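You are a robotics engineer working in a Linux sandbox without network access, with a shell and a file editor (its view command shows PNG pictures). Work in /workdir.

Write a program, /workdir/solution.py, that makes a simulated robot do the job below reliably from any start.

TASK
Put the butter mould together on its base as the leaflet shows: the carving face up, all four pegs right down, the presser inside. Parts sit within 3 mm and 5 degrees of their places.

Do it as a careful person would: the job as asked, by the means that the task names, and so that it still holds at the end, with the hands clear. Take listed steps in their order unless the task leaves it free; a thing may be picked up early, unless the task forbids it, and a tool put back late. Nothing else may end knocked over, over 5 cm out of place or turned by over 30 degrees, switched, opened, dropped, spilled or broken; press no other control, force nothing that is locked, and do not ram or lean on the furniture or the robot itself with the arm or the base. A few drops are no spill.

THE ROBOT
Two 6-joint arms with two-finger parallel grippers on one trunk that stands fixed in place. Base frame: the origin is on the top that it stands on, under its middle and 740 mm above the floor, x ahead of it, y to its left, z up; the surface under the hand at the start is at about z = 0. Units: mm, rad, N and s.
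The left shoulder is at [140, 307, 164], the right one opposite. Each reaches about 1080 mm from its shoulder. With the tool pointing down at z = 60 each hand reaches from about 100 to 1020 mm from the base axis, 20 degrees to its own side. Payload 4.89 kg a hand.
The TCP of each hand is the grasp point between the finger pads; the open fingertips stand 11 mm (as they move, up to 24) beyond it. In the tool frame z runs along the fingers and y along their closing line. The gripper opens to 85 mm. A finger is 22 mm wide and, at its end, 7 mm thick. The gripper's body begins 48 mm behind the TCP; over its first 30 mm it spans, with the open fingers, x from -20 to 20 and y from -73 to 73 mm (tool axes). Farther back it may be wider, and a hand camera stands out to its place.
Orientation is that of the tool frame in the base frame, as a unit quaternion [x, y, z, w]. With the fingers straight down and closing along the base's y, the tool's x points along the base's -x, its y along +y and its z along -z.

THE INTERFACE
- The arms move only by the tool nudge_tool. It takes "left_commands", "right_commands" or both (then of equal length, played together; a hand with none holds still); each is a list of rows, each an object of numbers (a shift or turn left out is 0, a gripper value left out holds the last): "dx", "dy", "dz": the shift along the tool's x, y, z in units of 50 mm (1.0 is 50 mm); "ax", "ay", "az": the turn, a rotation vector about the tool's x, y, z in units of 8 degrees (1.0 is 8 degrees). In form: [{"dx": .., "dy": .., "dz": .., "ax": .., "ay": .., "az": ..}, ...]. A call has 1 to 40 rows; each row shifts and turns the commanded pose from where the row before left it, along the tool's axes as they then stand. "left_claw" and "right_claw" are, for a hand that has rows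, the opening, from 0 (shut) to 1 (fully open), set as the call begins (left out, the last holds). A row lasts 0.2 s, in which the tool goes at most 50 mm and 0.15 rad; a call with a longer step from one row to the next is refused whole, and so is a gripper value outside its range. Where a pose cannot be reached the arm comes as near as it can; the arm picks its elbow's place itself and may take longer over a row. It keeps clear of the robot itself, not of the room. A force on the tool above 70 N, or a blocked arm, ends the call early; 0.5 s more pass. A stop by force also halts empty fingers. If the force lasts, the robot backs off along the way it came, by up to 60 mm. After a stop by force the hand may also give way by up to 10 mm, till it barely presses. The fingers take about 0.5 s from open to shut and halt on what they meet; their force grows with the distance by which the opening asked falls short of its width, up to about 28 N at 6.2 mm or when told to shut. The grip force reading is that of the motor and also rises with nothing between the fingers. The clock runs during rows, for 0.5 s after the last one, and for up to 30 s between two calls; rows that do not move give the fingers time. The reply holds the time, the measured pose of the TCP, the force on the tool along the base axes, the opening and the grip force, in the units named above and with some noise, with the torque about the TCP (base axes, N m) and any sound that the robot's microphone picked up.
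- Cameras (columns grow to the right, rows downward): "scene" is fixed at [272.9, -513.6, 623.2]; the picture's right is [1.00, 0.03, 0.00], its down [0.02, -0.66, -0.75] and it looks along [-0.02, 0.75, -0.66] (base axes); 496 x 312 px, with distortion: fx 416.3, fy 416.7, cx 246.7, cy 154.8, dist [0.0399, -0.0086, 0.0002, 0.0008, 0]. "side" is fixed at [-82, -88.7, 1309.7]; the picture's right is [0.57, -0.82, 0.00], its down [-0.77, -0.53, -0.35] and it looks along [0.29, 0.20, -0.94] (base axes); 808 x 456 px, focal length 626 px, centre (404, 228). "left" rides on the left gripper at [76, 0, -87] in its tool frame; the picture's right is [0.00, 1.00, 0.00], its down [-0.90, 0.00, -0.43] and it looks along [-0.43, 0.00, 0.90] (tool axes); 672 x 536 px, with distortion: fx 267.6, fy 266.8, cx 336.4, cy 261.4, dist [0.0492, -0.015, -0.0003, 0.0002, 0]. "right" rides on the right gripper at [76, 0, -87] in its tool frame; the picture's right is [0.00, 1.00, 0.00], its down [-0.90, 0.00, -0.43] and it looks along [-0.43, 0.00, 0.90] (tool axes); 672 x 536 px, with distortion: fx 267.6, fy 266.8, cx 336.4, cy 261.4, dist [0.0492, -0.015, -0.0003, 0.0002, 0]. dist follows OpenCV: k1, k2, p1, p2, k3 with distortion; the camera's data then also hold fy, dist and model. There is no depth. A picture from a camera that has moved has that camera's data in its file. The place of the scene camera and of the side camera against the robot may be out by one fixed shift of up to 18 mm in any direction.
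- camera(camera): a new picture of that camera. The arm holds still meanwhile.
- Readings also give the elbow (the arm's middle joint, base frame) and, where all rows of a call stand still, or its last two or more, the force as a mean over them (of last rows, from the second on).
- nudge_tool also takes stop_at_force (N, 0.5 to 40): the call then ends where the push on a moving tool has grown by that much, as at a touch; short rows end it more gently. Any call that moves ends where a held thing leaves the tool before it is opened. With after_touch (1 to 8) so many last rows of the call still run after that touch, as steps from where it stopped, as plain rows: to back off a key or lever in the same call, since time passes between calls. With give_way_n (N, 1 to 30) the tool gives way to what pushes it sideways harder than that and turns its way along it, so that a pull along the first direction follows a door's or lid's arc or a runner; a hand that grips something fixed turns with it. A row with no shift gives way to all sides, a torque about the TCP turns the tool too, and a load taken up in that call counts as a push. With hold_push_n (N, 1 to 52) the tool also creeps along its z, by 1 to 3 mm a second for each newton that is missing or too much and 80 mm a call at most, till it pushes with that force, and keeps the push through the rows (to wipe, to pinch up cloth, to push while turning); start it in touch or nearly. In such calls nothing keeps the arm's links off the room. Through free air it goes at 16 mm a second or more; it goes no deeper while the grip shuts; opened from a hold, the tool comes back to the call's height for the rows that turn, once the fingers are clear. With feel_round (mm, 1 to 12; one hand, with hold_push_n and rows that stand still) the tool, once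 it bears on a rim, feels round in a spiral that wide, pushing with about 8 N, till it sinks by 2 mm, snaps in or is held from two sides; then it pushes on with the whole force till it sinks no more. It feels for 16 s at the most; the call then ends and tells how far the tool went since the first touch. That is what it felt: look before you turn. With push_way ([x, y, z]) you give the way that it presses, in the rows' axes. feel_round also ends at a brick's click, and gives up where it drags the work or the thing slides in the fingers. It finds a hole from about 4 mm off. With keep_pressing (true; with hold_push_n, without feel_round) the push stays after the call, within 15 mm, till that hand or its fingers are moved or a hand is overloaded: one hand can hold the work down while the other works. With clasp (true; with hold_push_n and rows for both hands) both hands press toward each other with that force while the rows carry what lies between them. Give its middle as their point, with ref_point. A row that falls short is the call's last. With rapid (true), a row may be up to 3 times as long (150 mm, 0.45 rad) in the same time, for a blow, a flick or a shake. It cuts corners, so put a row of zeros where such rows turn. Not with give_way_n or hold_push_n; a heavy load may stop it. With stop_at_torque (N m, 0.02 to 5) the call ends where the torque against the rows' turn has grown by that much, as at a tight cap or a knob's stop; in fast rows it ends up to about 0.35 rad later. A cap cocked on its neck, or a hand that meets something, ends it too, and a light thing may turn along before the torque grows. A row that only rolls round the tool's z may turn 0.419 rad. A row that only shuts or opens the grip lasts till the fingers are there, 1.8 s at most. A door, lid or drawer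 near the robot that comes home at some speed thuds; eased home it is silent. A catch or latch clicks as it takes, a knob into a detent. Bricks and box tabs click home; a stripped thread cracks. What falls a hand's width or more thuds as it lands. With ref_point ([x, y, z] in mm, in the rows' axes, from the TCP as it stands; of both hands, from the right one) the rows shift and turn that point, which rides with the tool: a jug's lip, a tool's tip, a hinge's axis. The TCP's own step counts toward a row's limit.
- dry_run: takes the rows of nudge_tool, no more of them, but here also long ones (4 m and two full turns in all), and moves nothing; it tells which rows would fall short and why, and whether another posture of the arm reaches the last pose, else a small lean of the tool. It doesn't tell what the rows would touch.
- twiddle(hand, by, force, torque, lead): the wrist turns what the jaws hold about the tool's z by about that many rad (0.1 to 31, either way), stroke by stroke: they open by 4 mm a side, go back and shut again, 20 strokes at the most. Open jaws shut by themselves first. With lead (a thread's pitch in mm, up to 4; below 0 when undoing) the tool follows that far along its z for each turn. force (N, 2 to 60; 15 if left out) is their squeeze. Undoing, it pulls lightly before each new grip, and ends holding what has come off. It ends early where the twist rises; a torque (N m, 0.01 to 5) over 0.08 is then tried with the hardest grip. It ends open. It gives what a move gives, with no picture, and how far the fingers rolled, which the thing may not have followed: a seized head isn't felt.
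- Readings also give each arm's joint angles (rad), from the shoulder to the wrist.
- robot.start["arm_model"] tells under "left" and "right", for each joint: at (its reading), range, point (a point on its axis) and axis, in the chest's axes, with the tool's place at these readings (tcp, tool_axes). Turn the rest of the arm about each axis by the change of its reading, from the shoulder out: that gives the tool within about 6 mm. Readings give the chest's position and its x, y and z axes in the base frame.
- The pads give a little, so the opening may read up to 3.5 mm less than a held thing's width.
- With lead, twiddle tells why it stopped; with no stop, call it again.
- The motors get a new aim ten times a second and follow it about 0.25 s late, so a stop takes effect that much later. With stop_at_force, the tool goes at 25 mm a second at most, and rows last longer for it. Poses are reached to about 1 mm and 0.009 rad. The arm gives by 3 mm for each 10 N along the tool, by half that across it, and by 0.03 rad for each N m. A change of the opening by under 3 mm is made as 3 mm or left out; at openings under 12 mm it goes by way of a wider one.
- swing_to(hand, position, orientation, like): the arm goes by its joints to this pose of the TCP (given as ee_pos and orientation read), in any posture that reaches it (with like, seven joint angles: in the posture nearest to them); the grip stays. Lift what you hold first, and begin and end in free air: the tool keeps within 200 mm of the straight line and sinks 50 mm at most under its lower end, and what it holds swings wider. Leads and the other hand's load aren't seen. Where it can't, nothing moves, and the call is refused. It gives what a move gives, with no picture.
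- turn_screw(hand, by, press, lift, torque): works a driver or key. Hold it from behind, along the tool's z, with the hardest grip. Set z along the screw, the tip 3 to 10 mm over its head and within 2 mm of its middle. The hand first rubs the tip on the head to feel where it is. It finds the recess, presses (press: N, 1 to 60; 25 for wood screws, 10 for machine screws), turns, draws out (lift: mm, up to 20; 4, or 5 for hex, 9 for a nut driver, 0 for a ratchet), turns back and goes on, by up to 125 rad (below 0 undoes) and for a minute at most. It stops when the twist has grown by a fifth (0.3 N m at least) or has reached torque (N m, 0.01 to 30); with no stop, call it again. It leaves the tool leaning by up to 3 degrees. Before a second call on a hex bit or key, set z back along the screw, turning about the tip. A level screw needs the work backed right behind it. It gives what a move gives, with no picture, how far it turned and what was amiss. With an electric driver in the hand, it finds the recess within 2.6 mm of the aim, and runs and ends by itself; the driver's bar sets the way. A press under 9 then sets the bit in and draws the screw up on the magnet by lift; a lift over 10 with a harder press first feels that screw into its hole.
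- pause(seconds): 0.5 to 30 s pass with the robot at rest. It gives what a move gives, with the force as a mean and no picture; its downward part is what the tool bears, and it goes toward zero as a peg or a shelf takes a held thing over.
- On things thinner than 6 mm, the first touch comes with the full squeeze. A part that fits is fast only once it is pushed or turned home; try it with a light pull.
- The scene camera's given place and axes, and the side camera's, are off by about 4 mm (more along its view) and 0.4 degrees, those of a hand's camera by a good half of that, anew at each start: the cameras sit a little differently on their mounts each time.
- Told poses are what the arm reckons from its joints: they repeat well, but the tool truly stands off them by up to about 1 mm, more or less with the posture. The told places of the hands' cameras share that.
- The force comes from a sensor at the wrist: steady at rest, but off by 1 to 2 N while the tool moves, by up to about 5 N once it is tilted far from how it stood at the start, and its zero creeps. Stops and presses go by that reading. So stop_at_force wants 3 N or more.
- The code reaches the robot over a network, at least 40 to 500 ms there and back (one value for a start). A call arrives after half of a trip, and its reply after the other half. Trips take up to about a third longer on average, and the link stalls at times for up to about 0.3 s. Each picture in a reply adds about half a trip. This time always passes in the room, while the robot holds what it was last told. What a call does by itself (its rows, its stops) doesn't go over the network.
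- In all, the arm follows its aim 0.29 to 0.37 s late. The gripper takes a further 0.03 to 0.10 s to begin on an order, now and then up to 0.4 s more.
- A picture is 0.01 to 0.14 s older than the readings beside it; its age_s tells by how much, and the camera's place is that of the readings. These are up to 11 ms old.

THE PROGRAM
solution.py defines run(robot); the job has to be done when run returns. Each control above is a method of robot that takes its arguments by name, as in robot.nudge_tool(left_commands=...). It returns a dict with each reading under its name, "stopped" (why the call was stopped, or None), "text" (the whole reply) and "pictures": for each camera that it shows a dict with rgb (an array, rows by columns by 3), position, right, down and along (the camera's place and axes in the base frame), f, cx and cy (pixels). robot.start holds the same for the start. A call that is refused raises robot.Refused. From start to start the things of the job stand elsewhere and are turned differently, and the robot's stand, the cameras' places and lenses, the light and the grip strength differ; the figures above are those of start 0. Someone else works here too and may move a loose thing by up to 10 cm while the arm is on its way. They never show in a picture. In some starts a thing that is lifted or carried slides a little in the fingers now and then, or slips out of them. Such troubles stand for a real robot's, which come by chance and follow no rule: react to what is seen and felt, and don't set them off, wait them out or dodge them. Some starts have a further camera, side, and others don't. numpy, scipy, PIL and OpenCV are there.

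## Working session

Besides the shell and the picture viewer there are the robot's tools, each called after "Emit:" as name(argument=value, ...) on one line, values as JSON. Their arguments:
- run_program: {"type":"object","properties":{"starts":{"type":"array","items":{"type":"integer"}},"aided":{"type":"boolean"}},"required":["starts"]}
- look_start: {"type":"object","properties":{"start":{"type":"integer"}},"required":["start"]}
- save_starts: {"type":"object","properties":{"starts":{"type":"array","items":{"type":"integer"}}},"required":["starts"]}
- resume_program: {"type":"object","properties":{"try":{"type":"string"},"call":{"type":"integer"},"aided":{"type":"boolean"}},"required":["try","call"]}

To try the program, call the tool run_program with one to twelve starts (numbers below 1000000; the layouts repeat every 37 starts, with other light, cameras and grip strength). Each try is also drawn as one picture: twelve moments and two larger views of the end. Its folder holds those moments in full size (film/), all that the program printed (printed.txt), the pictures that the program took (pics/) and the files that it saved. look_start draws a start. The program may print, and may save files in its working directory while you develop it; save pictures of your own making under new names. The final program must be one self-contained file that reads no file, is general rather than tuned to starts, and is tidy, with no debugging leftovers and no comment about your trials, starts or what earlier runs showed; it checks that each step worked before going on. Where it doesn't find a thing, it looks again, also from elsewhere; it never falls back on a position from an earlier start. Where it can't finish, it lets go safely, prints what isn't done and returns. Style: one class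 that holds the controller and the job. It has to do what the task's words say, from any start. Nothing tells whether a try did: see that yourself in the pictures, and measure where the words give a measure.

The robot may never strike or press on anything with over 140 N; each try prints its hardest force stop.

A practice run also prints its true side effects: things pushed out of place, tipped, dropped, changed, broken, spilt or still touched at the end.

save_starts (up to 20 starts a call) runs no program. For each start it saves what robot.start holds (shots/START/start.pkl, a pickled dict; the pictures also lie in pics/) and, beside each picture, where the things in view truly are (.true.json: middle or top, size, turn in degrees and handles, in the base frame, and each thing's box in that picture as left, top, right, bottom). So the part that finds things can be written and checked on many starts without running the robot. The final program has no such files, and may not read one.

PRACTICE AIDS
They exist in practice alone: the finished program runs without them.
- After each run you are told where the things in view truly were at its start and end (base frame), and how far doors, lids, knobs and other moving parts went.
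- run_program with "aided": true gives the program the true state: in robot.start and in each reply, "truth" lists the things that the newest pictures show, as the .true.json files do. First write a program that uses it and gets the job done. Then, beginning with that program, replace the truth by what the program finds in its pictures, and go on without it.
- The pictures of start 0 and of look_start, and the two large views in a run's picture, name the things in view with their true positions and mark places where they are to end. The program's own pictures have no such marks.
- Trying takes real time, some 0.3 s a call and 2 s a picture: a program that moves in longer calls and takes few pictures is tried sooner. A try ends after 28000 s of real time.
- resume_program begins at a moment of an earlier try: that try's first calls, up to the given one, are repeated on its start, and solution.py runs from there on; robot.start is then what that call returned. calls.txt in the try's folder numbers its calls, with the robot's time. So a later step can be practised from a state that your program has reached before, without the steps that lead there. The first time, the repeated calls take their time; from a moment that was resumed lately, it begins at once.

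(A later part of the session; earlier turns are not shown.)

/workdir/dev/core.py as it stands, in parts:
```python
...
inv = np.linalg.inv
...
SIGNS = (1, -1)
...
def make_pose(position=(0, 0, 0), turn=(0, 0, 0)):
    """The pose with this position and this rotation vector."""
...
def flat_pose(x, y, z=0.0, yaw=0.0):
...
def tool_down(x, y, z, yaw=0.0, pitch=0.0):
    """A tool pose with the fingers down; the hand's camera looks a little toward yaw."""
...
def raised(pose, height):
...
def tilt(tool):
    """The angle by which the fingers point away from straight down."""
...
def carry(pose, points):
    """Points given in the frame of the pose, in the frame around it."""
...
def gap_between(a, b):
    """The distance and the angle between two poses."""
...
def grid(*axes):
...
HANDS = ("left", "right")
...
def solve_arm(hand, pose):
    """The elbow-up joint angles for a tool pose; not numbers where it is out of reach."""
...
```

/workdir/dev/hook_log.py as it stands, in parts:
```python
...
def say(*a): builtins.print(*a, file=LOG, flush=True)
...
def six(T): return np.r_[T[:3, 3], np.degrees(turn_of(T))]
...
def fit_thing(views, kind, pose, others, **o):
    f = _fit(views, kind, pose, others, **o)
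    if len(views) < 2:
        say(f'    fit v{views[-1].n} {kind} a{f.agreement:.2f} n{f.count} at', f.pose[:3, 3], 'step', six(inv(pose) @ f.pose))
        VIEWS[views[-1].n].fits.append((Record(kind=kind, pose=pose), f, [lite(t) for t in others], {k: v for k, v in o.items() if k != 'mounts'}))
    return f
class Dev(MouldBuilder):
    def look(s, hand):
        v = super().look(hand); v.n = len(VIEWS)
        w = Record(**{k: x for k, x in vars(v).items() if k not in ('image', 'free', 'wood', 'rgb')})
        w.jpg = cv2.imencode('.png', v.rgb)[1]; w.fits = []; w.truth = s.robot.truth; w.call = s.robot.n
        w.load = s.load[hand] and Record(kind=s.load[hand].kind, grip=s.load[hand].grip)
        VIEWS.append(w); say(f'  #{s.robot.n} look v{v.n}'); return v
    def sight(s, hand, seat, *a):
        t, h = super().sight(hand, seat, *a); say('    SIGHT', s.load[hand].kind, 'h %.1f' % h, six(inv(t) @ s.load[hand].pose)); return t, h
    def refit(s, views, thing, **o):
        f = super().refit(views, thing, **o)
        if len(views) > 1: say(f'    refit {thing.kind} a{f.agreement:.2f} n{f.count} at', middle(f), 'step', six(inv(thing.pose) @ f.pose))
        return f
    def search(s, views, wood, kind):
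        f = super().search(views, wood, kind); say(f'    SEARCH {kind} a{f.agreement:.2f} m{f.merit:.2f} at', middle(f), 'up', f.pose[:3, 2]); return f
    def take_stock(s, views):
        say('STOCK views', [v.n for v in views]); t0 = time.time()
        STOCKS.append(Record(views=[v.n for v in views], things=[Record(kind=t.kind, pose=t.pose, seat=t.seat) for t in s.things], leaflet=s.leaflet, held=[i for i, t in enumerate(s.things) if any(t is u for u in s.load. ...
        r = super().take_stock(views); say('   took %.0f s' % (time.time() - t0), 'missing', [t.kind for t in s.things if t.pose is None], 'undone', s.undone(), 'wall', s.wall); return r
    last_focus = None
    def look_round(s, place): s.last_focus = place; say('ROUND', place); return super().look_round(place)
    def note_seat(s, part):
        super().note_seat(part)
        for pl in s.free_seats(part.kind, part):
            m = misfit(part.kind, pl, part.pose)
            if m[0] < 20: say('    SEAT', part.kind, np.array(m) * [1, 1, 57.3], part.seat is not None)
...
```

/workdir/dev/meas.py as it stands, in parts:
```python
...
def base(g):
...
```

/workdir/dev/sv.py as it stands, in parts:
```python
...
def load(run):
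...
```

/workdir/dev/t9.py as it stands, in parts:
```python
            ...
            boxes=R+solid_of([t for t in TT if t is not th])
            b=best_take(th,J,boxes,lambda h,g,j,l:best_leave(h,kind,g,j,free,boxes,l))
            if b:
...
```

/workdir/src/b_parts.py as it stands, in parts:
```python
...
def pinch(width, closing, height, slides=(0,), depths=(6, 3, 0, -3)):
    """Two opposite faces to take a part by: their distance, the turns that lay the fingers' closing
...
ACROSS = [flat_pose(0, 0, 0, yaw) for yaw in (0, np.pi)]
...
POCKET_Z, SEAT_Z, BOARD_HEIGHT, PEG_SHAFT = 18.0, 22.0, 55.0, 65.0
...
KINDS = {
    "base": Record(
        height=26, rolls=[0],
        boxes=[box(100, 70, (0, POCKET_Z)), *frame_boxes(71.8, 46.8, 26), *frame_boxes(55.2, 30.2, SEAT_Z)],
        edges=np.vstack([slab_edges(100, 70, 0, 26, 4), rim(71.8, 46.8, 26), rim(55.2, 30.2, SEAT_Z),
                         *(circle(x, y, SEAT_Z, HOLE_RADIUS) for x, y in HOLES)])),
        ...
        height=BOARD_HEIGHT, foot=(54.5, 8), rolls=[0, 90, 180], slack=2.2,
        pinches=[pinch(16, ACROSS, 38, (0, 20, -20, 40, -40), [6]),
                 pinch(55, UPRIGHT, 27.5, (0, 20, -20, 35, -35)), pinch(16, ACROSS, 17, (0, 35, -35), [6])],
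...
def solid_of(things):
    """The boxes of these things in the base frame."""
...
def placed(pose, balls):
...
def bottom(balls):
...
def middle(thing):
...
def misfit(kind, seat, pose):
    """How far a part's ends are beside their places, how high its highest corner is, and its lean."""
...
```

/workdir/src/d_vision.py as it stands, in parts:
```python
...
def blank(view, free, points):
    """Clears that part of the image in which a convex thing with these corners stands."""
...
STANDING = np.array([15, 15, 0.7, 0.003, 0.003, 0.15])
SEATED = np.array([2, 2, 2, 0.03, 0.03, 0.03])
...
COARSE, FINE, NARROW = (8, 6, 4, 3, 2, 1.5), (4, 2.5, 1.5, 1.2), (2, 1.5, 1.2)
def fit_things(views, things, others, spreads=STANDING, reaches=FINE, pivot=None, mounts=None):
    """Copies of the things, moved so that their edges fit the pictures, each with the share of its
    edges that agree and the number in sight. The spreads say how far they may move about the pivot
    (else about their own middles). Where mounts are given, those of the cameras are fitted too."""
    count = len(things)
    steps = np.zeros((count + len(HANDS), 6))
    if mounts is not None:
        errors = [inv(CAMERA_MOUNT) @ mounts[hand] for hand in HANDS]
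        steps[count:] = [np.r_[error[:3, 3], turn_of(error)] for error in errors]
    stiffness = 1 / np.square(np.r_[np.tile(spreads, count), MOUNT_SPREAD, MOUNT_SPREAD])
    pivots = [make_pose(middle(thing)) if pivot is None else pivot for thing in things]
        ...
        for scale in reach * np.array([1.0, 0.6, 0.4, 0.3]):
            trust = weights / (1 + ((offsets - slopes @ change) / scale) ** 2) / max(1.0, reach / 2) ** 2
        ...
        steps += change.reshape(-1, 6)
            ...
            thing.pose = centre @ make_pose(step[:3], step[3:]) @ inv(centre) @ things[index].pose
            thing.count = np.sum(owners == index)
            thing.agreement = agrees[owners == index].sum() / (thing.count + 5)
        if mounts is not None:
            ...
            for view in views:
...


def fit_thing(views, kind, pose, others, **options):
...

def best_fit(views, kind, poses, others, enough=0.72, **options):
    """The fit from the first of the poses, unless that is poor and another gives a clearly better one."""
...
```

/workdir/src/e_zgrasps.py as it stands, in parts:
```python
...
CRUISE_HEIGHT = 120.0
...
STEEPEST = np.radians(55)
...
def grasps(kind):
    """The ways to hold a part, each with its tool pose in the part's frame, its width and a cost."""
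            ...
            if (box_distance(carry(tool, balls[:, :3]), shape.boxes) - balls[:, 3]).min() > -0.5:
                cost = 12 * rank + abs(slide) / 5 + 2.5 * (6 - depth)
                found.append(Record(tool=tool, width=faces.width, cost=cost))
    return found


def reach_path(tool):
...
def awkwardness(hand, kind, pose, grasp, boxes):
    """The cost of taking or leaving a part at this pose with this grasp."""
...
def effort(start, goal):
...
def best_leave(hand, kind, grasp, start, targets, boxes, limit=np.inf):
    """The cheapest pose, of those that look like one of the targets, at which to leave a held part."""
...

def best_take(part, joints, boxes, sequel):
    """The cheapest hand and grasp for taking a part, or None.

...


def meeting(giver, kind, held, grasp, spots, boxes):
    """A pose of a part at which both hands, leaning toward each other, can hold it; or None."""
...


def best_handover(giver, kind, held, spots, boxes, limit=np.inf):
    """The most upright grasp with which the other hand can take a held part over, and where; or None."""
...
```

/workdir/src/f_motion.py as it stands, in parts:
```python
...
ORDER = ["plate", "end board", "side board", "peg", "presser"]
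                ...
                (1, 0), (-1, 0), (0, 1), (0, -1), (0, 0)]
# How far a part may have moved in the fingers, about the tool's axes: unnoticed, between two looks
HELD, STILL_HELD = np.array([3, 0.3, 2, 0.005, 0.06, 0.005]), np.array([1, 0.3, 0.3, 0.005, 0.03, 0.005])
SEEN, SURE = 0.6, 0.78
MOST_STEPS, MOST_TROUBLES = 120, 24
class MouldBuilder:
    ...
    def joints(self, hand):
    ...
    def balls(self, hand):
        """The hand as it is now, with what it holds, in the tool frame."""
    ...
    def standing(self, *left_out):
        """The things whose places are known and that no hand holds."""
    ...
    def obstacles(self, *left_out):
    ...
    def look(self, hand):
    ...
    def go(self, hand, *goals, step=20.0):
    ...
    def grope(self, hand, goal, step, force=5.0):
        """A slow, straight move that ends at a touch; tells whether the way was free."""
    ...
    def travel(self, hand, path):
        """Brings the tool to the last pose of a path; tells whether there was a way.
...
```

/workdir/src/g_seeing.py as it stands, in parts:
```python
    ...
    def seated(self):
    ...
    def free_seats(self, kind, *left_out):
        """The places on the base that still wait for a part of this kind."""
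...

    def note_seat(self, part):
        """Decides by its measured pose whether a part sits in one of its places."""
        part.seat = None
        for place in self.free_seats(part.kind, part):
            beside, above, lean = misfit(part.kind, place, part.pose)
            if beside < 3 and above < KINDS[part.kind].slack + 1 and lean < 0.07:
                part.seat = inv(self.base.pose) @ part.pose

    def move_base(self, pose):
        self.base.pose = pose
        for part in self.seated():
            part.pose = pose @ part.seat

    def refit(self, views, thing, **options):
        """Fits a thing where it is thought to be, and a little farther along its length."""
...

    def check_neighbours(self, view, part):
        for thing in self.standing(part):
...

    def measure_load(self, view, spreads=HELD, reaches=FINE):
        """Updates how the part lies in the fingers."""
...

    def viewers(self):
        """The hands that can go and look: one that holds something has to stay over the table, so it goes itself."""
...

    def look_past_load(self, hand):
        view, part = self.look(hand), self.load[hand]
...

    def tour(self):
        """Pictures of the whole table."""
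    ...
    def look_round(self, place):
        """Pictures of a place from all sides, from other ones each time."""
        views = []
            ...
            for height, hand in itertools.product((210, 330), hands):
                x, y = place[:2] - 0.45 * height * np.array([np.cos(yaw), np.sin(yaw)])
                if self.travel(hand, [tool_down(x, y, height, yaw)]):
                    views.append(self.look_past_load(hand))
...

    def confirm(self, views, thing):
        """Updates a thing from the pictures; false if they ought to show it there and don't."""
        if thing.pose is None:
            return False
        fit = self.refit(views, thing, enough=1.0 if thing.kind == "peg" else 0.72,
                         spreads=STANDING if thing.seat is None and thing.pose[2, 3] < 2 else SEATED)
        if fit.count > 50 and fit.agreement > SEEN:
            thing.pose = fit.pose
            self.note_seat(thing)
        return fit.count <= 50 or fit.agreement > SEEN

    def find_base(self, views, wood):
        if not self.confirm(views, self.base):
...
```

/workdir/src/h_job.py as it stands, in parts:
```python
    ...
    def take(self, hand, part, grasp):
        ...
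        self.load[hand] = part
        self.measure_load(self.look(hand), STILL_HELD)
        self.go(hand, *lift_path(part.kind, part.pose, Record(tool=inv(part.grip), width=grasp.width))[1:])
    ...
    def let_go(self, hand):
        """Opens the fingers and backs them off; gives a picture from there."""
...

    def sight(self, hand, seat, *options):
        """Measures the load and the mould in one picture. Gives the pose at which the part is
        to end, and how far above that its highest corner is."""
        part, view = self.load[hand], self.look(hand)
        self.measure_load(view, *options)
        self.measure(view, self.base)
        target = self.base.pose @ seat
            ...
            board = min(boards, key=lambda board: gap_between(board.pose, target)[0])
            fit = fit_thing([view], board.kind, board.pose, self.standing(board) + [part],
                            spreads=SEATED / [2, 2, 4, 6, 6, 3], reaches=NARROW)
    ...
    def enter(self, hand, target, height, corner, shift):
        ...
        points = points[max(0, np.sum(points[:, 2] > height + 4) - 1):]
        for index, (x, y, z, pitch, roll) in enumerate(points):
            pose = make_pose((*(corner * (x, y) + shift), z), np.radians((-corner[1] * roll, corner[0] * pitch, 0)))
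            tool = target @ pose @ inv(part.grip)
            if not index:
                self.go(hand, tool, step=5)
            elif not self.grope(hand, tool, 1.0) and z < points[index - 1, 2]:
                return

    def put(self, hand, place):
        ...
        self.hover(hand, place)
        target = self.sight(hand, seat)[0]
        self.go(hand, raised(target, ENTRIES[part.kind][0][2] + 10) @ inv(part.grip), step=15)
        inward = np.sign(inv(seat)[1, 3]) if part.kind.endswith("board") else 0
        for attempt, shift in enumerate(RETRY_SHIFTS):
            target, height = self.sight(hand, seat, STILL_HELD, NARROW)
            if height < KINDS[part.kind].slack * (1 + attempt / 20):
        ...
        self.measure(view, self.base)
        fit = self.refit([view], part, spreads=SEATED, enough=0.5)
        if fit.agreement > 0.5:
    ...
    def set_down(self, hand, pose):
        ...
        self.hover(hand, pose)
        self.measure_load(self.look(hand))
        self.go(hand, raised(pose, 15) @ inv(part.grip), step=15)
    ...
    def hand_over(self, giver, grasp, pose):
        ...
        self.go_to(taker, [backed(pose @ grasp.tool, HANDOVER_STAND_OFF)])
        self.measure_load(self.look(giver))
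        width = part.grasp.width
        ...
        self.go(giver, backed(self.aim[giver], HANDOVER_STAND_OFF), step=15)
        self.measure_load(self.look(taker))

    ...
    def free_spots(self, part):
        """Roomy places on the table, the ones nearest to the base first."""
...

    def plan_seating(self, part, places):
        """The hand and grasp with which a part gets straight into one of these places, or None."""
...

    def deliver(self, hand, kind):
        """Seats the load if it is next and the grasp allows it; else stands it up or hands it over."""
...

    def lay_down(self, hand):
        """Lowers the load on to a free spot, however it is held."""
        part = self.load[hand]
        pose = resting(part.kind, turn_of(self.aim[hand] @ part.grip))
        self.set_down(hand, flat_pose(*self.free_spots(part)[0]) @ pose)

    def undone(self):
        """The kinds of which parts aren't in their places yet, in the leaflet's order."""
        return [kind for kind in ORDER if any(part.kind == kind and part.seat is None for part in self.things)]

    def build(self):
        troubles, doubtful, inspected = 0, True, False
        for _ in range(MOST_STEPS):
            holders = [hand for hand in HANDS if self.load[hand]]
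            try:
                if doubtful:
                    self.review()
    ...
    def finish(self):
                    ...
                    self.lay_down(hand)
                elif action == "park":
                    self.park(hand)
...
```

View /workdir/a.jpg

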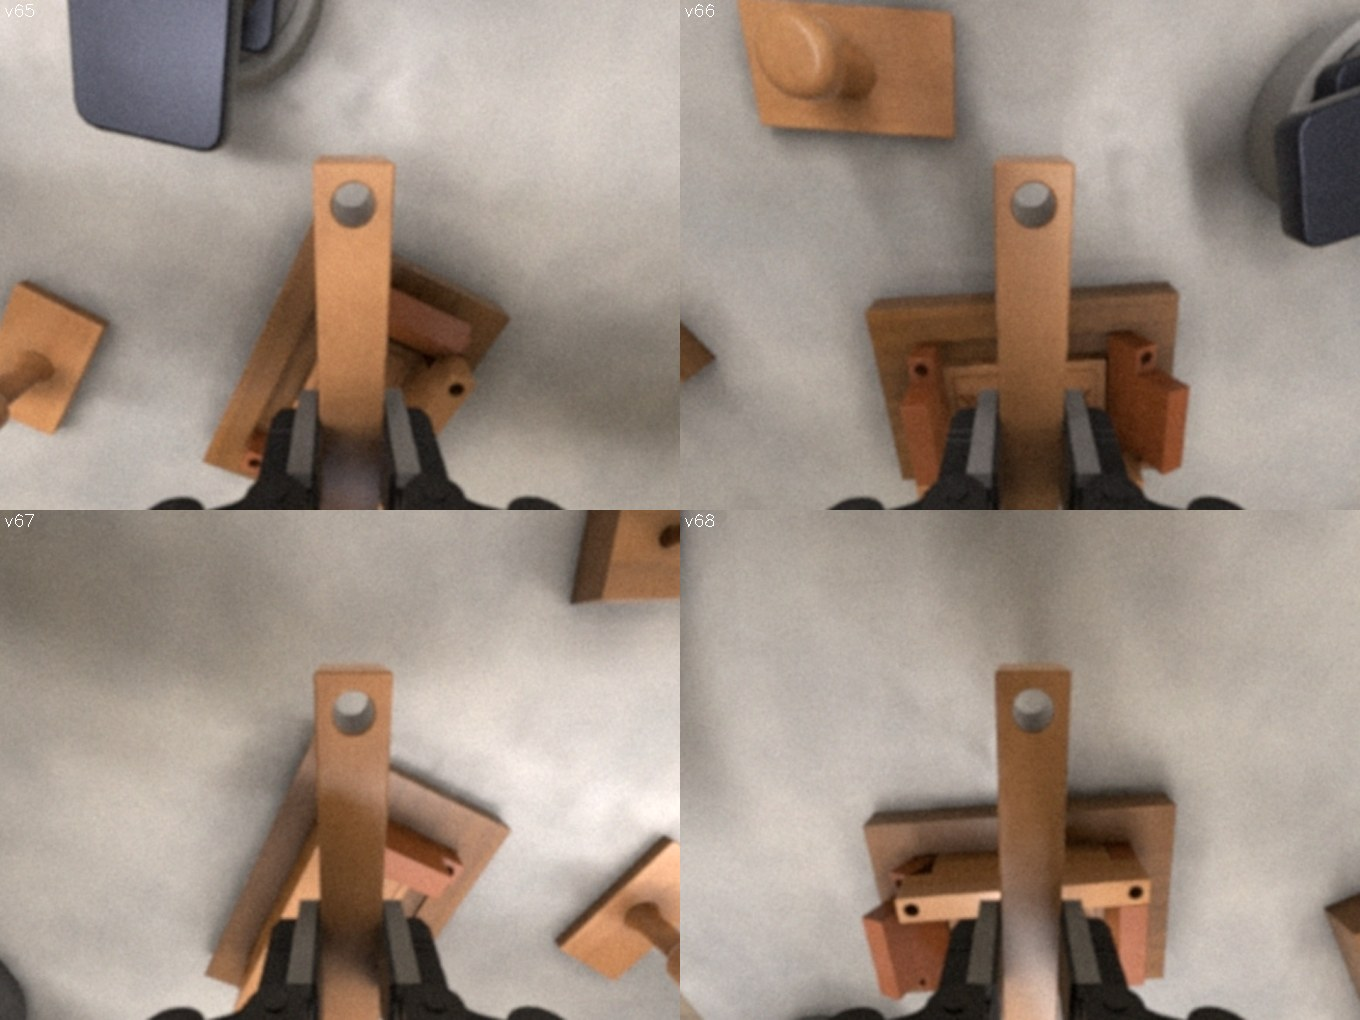

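```bash
cd /workdir && python - <<'E'
def sub(f,a,b,n=1):
    s=open(f).read(); assert a in s,(f,a); open(f,'w').write(s.replace(a,b,n))
def cut(f,a,b,new):
    s=open(f).read(); i=s.index(a); j=s.index(b,i) if b else len(s); open(f,'w').write(s[:i]+new+s[j:])
f='src/d_vision.py'
sub(f,'''            thing.count = np.sum(owners == index)
            thing.agreement = agrees[owners == index].sum() / (thing.count + 5)''','''            thing.count, thing.support = np.sum(owners == index), agrees[owners == index].sum()
            thing.agreement = thing.support / (thing.count + 5)''')
sub(f,'''each with the share of its
    edges that agree and the number in sight. The spreads''','''each with the count of its
    edge points in sight, and the number (support) and share of them that agree. The spreads''')
cut(f,'def best_fit(',None,'''def better_fit(fit, rivals):
    """The first fit, unless a rival explains clearly more of the pictures."""
    return max([fit, *rivals], key=lambda other: other.support + (other is fit) * 0.07 * fit.count)
''')
f='src/f_motion.py'
sub(f,'''# How far a part may have moved in the fingers, about the tool's axes: unnoticed, between two looks
HELD, STILL_HELD = np.array([3, 0.3, 2, 0.005, 0.06, 0.005]), np.array([1, 0.3, 0.3, 0.005, 0.03, 0.005])
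''','''# Spreads, about the tool's axes, of a part that stayed put in the fingers and of one that slid
HELD, SLID = np.array([1, 0.3, 0.3, 0.005, 0.03, 0.005]), np.array([3, 0.3, 3, 0.005, 0.06, 0.005])
SLIDES = [make_pose((x, 0, z), (0, turn, 0)) for x, z, turn in (
    (0, 0, 0), (0, 3.5, 0), (0, 7, 0), (0, 11, 0), (5, 0, 0), (-5, 0, 0), (5, 5, 0), (-5, 5, 0),
    (0, 0, 0.08), (0, 0, -0.08), (0, 0, 0.18), (0, 0, -0.18))]
''')
f='src/g_seeing.py'
cut(f,'    def note_seat(','    def move_base','''    def note_seat(self, part):
        """Decides by its measured pose whether a part sits in one of its places; a pegged one can't have left."""
        pegs = [peg for peg in self.seated() if peg.kind == "peg" and part.kind in ORDER[:3] and part.seat is not None]
        pegged = any(gap_between(peg.pose, part.pose)[0] < 80 for peg in pegs)
        part.seat = None
        for place in self.free_seats(part.kind, part):
            beside, above, lean = misfit(part.kind, place, part.pose)
            if pegged or beside < 3 and above < KINDS[part.kind].slack + 1 and lean < 0.07:
                part.seat = inv(self.base.pose) @ part.pose

''')
cut(f,'    def refit(','    def check_neighbours','''    def refit(self, views, thing):
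        """Fits a thing where it is thought to be, and a little farther along its length."""
        others, spreads = self.standing(thing), STANDING if thing.seat is None else SEATED
        fit = fit_thing(views, thing.kind, thing.pose, others, spreads=spreads)
        if thing.kind == "peg":
            shifts = [] if thing.seat is None else [(0, 0, 5), (0, 0, 10)]
        else:
            shifts = [] if fit.agreement > 0.7 else [(0, 0, 0), (10, 0, 0), (-10, 0, 0)]
        return better_fit(fit, [fit_thing(views, thing.kind, thing.pose @ make_pose(shift), others,
                                          spreads=spreads, reaches=COARSE) for shift in shifts])

    def measure(self, view, thing):
        """Updates a thing's pose from a picture, which has to show it where it was expected."""
        self.focus = middle(thing)
        fit = self.refit([view], thing)
        if fit.agreement < 0.45 or gap_between(fit.pose, thing.pose)[0] > 8:
            raise RuntimeError(f"the {thing.kind} isn't where it was")
        thing.pose = fit.pose
        self.move_base(self.base.pose)

''')
cut(f,'    def measure_load(','    def viewers','''    def measure_load(self, hand):
        """Takes a picture, updates from it how the part lies in the fingers, and gives the rest of the picture."""
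        part, view = self.load[hand], self.look(hand)
        pads = view.tool @ make_pose((0, 0, 12))

        def fit_from(slide, spreads, reaches):
            return fit_thing([view], part.kind, pads @ slide @ inv(pads) @ view.tool @ part.grip, self.standing(),
                             spreads=spreads, reaches=reaches, pivot=pads)

        fit = better_fit(fit_from(np.eye(4), HELD, NARROW), [fit_from(slide, SLID, COARSE) for slide in SLIDES])
        if fit.agreement > 0.45:
            part.grip = inv(view.tool) @ fit.pose
        part.pose = view.tool @ part.grip
        for pose, half in solid_of([part]):
            blank(view, view.free, carry(pose, half * grid(SIGNS, SIGNS, SIGNS)))
        return view

''')
cut(f,'    def look_past_load','    def tour','''    def look_about(self, hand):
        return self.measure_load(hand) if self.load[hand] else self.look(hand)

''')
sub(f,"look_past_load","look_about",9)
sub(f,'''                x, y = place[:2] - 0.45 * height * np.array([np.cos(yaw), np.sin(yaw)])
                if self.travel(hand, [tool_down(x, y, height, yaw)]):''','''                if self.travel(hand, [flat_pose(*place[:2], 0, yaw) @ tool_down(20, 0.7 * height, height)]):''')
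sub(f,'"""Pictures of a place from all sides, from other ones each time."""','"""Pictures of a place from all sides, other ones each time, with the fingers beside it."""')
cut(f,'    def confirm(','    def find_base','''    def confirm(self, views, thing):
        """Updates a thing from the pictures; false if they ought to show it there and don't."""
        if thing.pose is None:
            return False
        fit = self.refit(views, thing)
        if fit.count > 100 and fit.agreement > SEEN:
            thing.pose = fit.pose
            self.note_seat(thing)
        return fit.count <= 100 or fit.agreement > (0.4 if thing.seat is not None or thing.kind == "peg" else SEEN)

''')
f='src/h_job.py'
sub(f,"self.measure_load(self.look(hand), STILL_HELD)","self.measure_load(hand)")
sub(f,"    def sight(self, hand, seat, *options):","    def sight(self, hand, seat):")
sub(f,'''        part, view = self.load[hand], self.look(hand)
        self.measure_load(view, *options)
''','''        part, view = self.load[hand], self.measure_load(hand)
''')
sub(f,"self.standing(board) + [part],","self.standing(board),")
sub(f,'''        for index, (x, y, z, pitch, roll) in enumerate(points):
''','''        for (x, y, z, pitch, roll), before in zip(points, [height, *points[:, 2]]):
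''')
sub(f,'''            tool = target @ pose @ inv(part.grip)
            if not index:
                self.go(hand, tool, step=5)
            elif not self.grope(hand, tool, 1.0) and z < points[index - 1, 2]:
                return
''','''            if not self.grope(hand, target @ pose @ inv(part.grip), 2.5 if abs(z - before) > 10 else 1.0) and z < before:
                return
''')
sub(f,"ENTRIES[part.kind][0][2] + 10)","ENTRIES[part.kind][0][2] + 12)")
sub(f,"self.sight(hand, seat, STILL_HELD, NARROW)","self.sight(hand, seat)")
sub(f,"fit = self.refit([view], part, spreads=SEATED, enough=0.5)","fit = self.refit([view], part)")
sub(f,"self.measure_load(self.look(hand))","self.measure_load(hand)")
sub(f,"self.measure_load(self.look(giver))","self.measure_load(giver)")
sub(f,"self.measure_load(self.look(taker))","self.measure_load(taker)")
cut(f,'    def plan_seating(','    def deliver','''    def plan_move(self, part, pose, places):
        """The hand and grasp with which a part gets from this pose straight to one of the places, or None."""
        boxes = self.obstacles(part)
        return best_take(part.kind, pose, {hand: self.joints(hand) for hand in HANDS}, boxes,
                         lambda hand, grasp, start, limit: best_leave(hand, part.kind, grasp, start, places, boxes, limit))

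    def plan_handover(self, part):
        boxes, spots = self.obstacles(part), self.free_spots(part)
        return best_take(part.kind, part.pose, {hand: self.joints(hand) for hand in HANDS}, boxes,
                         lambda hand, grasp, _, limit: best_handover(hand, part.kind, grasp, spots, boxes, limit))

    def relays(self, part):
        """Upright poses on the table from which a part can be taken to its place."""
        if 0 not in KINDS[part.kind].rolls:
            return []
        poses = [flat_pose(*spot, 0, yaw) for spot in self.free_spots(part) for yaw in np.arange(4) * np.pi / 4]
        places = self.free_seats(part.kind, part)
        return list(itertools.islice((pose for pose in poses if self.plan_move(part, pose, places)), 6))

    def fetch(self, kind):
        """Picks up a part of this kind so that it can be seated, stood up elsewhere or handed over.
        A side board that already lies over its place is taken out first."""
        parts = sorted(self.standing(), key=lambda part: gap_between(part.pose, self.base.pose)[0])
        covers = [part for part in parts if part.kind == "side board" and part.pose[2, 3] > SEAT_Z - 3 and kind in ORDER[:2]]
        wanted = covers or [part for part in parts if part.kind == kind and part.seat is None]
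        for part in wanted:
            plan = (self.plan_move(part, part.pose, [] if covers else self.free_seats(kind))
                    or self.plan_move(part, part.pose, self.relays(part)) or self.plan_handover(part))
            if plan:
                return self.take(plan.hand, part, plan.grasp)
        self.focus = middle(wanted[0]) if wanted else None
        raise RuntimeError(f"no {kind} can be reached" if wanted else f"no {kind} is in sight")

''')
cut(f,'    def lay_down(','    def undone','''    def lay_down(self, hand):
        """Lowers the load, however it is held, till it touches the table at a free spot, and lets go of it."""
        part = self.load[hand]
        level = np.array(self.aim[hand])
        level[:2, 3] = 0
        for spot, yaw in itertools.product(self.free_spots(part), np.arange(4) * np.pi / 2):
            top = flat_pose(*spot, 0, yaw) @ level
            low = raised(top, -bottom(placed(top, self.balls(hand))))
            if self.travel(hand, [low, raised(low, CRUISE_HEIGHT)]):
                break
        self.grope(hand, raised(self.aim[hand], -bottom(placed(self.aim[hand], self.balls(hand))) - 5), 3)
        self.let_go(hand)
        self.focus = middle(part)
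        raise RuntimeError(f"the {part.kind} had to be put down")

''')
sub(f,'elif action == "park":','elif action == "park" and not self.load[hand]:')
f='src/e_zgrasps.py'
cut(f,'def best_take(','def meeting','''def best_take(kind, pose, joints, boxes, sequel):
    """The cheapest hand and grasp for taking a part at this pose, or None.

    sequel(hand, grasp, joints at the grasp, highest cost) plans what is to be done with it then."""
    options = [(grasp.cost + 20 * tilt(pose @ grasp.tool), grasp) for grasp in grasps(kind)
               if tilt(pose @ grasp.tool) < STEEPEST]
    best, limit = None, np.inf
    for (cost, grasp), hand in itertools.product(sorted(options, key=lambda option: option[0]), HANDS):
        if cost + 5 > limit:
            break
        start = solve_arm(hand, pose @ grasp.tool)
        cost += effort(joints[hand], start) + awkwardness(hand, kind, pose, grasp, boxes)
        rest = sequel(hand, grasp, start, limit - cost) if cost < limit else None
        if rest:
            best, limit = Record(hand=hand, grasp=grasp), cost + rest.cost
    return best


''')
sub(f,'''cost = 12 * rank + abs(slide) / 5 + 2.5 * (6 - depth)
''','''cost = 12 * rank + abs(slide) / 5 + 2.5 * (6 - depth)
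                # The hand's camera has to see both ends of a part to tell how it lies in the fingers.
                ends = carry(inv(tool), grid(np.ptp(shape.edges[:, 0]) / 2 * np.array(SIGNS), [0], [faces.height]))
                cost += 5 * (ends[:, 0].min() < -65) + 8 * (ends[:, 0].min() < -75 or ends[:, 0].max() > 100)
''')
sub('src/b_parts.py',"pinch(16, ACROSS, 38, (0, 20, -20, 40, -40), [6])","pinch(16, ACROSS, 38, (0, 10, -10, 25, -25, 40, -40), [6])")
sub('dev/t9.py',"best_take(th,J","best_take(kind,th.pose,J",9)
f='dev/hook_log.py'
sub(f,"def sight(s, hand, seat, *a):\n        t, h = super().sight(hand, seat, *a)","def sight(s, hand, seat):\n        t, h = super().sight(hand, seat)")
sub(f,"    if len(views) < 2:\n","    if len(views) < 2 and o.get('reaches') is not COARSE:\n")
sub(f,"class Dev(","""_better = better_fit
def better_fit(fit, rivals):
    b = _better(fit, rivals)
    if b is not fit: say(f'    RIVAL {b.kind} a{fit.agreement:.2f}->{b.agreement:.2f} n{b.count}', six(inv(fit.pose) @ b.pose))
    return b
class Dev(""")
E
./build.sh log; python dev/t9.py 0 2 23 12
```

```text
plate 944 end board 928 side board 1198 peg 1104 presser 372 0.3985910415649414
0 l[pla c6 w59 p0] r l r l r l r r l 14.6
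2 r[pla c14 w59 p15] l l l l r r r r l 16.5
23 l l l r[sid c5 w16 p30] l[sid c5 w16 p0] r r r r l 15.3
12 l l l r[sid c5 w16 p15] l r r r r l 13.0
```

```bash
cd /workdir && ls && wc -l src/*.py && cat build.sh && cat dev/hook_log.py
```

```text
a.jpg
a.png
b.png
base.png
block.png
build.sh
dev
end.png
lay.py
lay0.png
lay1.png
m0.jpg
m1.jpg
mont.py
pics
presser.png
runs
shots
side.png
solution.py
src
start0
tl.py
   89 src/a_geometry.py
  205 src/b_parts.py
  204 src/c_arms.py
  213 src/d_vision.py
  106 src/e_search.py
  148 src/e_zgrasps.py
  194 src/f_motion.py
  200 src/g_seeing.py
  257 src/h_job.py
 1616 total
#!/bin/bash
# usage: build.sh [hook]
cd /workdir
cat src/[a-e]_*.py > dev/core.py
cat src/[a-z]_*.py > dev/full.py
if [ -n "$1" ]; then cat dev/full.py dev/hook_$1.py > solution.py; else cp dev/full.py solution.py; fi
python -c "import ast;ast.parse(open('solution.py').read())"

import pickle, traceback, time, builtins
np.set_printoptions(suppress=True, linewidth=200, precision=2)
LOG = open('log.txt', 'w')
def say(*a): builtins.print(*a, file=LOG, flush=True)
def print(*a): say('PRINT', *a); builtins.print(*a)
def six(T): return np.r_[T[:3, 3], np.degrees(turn_of(T))]
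class Spy:
    def __init__(s, r): s.r = r; s.start = r.start; s.Refused = r.Refused; s.n = 0; s.truth = r.start.get('truth')
    def __getattr__(s, name):
        f = getattr(s.r, name)
        def g(**k):
            o = f(**k); s.n += 1
            if o.get('truth'): s.truth = o['truth']
            if name not in ('camera', 'dry_run'):
                h = 'left' if 'left_commands' in k or k.get('hand') == 'left' else 'right'
                opts = {a[:7]: (round(b, 2) if isinstance(b, float) else b) for a, b in k.items() if 'commands' not in a}
                say(f"  #{s.n} t{o['t']:.1f} {h[0]} rows{len(k.get(h + '_commands', []))} {opts or ''} pos", np.array(o[h + '_ee_pos']), 'F', np.array(o[h + '_ft_force']), 'w %.1f g %.0f' % (o[h + '_width'], o[h + '_grasp_force']), (o['stopped'] or '')[8:70])
                t = o['text']
                extra = [l for l in t.split('\n') if not l.startswith(('t:', 'left_', 'right_', 'chest', 'truth', 'left joints', 'right joints', 'stopped in', 'stops so far'))]
                if any(x.strip() for x in extra): say('      TEXT', ' | '.join(extra)[:300])
            return o
        return g
VIEWS = []
_fit = fit_thing
def lite(t): return Record(kind=t.kind, pose=t.pose, agreement=getattr(t, 'agreement', 0))
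def fit_thing(views, kind, pose, others, **o):
    f = _fit(views, kind, pose, others, **o)
    if len(views) < 2 and o.get('reaches') is not COARSE:
        say(f'    fit v{views[-1].n} {kind} a{f.agreement:.2f} n{f.count} at', f.pose[:3, 3], 'step', six(inv(pose) @ f.pose))
        VIEWS[views[-1].n].fits.append((Record(kind=kind, pose=pose), f, [lite(t) for t in others], {k: v for k, v in o.items() if k != 'mounts'}))
    return f
_better = better_fit
def better_fit(fit, rivals):
    b = _better(fit, rivals)
    if b is not fit: say(f'    RIVAL {b.kind} a{fit.agreement:.2f}->{b.agreement:.2f} n{b.count}', six(inv(fit.pose) @ b.pose))
    return b
class Dev(MouldBuilder):
    def look(s, hand):
        v = super().look(hand); v.n = len(VIEWS)
        w = Record(**{k: x for k, x in vars(v).items() if k not in ('image', 'free', 'wood', 'rgb')})
        w.jpg = cv2.imencode('.png', v.rgb)[1]; w.fits = []; w.truth = s.robot.truth; w.call = s.robot.n
        w.load = s.load[hand] and Record(kind=s.load[hand].kind, grip=s.load[hand].grip)
        VIEWS.append(w); say(f'  #{s.robot.n} look v{v.n}'); return v
    def sight(s, hand, seat):
        t, h = super().sight(hand, seat); say('    SIGHT', s.load[hand].kind, 'h %.1f' % h, six(inv(t) @ s.load[hand].pose)); return t, h
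    def refit(s, views, thing, **o):
        f = super().refit(views, thing, **o)
        if len(views) > 1: say(f'    refit {thing.kind} a{f.agreement:.2f} n{f.count} at', middle(f), 'step', six(inv(thing.pose) @ f.pose))
        return f
    def search(s, views, wood, kind):
        f = super().search(views, wood, kind); say(f'    SEARCH {kind} a{f.agreement:.2f} m{f.merit:.2f} at', middle(f), 'up', f.pose[:3, 2]); return f
    def take_stock(s, views):
        say('STOCK views', [v.n for v in views]); t0 = time.time()
        STOCKS.append(Record(views=[v.n for v in views], things=[Record(kind=t.kind, pose=t.pose, seat=t.seat) for t in s.things], leaflet=s.leaflet, held=[i for i, t in enumerate(s.things) if any(t is u for u in s.load.values())], mount=dict(s.mount), calibrated=s.calibrated, focus=s.last_focus))
        r = super().take_stock(views); say('   took %.0f s' % (time.time() - t0), 'missing', [t.kind for t in s.things if t.pose is None], 'undone', s.undone(), 'wall', s.wall); return r
    last_focus = None
    def look_round(s, place): s.last_focus = place; say('ROUND', place); return super().look_round(place)
    def note_seat(s, part):
        super().note_seat(part)
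        for pl in s.free_seats(part.kind, part):
            m = misfit(part.kind, pl, part.pose)
            if m[0] < 20: say('    SEAT', part.kind, np.array(m) * [1, 1, 57.3], part.seat is not None)
STOCKS = []
def wrap(name):
    f = getattr(MouldBuilder, name)
    def g(s, *a, **k):
        say(name.upper(), *[x if isinstance(x, str) else x.kind if hasattr(x, 'kind') else f'w{x.width} c{x.cost} tilt{np.degrees(tilt(x.tool)):.0f}' for x in a if isinstance(x, (str, Record))])
        return f(s, *a, **k)
    setattr(Dev, name, g)
for n in ('take', 'put', 'survey', 'fetch', 'park', 'travel', 'set_down', 'hand_over', 'lay_down', 'review', 'relays'): wrap(n)
def dump():
    pickle.dump(VIEWS, open('views.pkl', 'wb')); pickle.dump(STOCKS, open('stocks.pkl', 'wb'))
MOST_TROUBLES = 6
def run(robot):
    m = Dev(Spy(robot))
    try: m.build(); m.finish()
    except Exception:
        say(traceback.format_exc()); print(traceback.format_exc()[-120:])
    dump()
```

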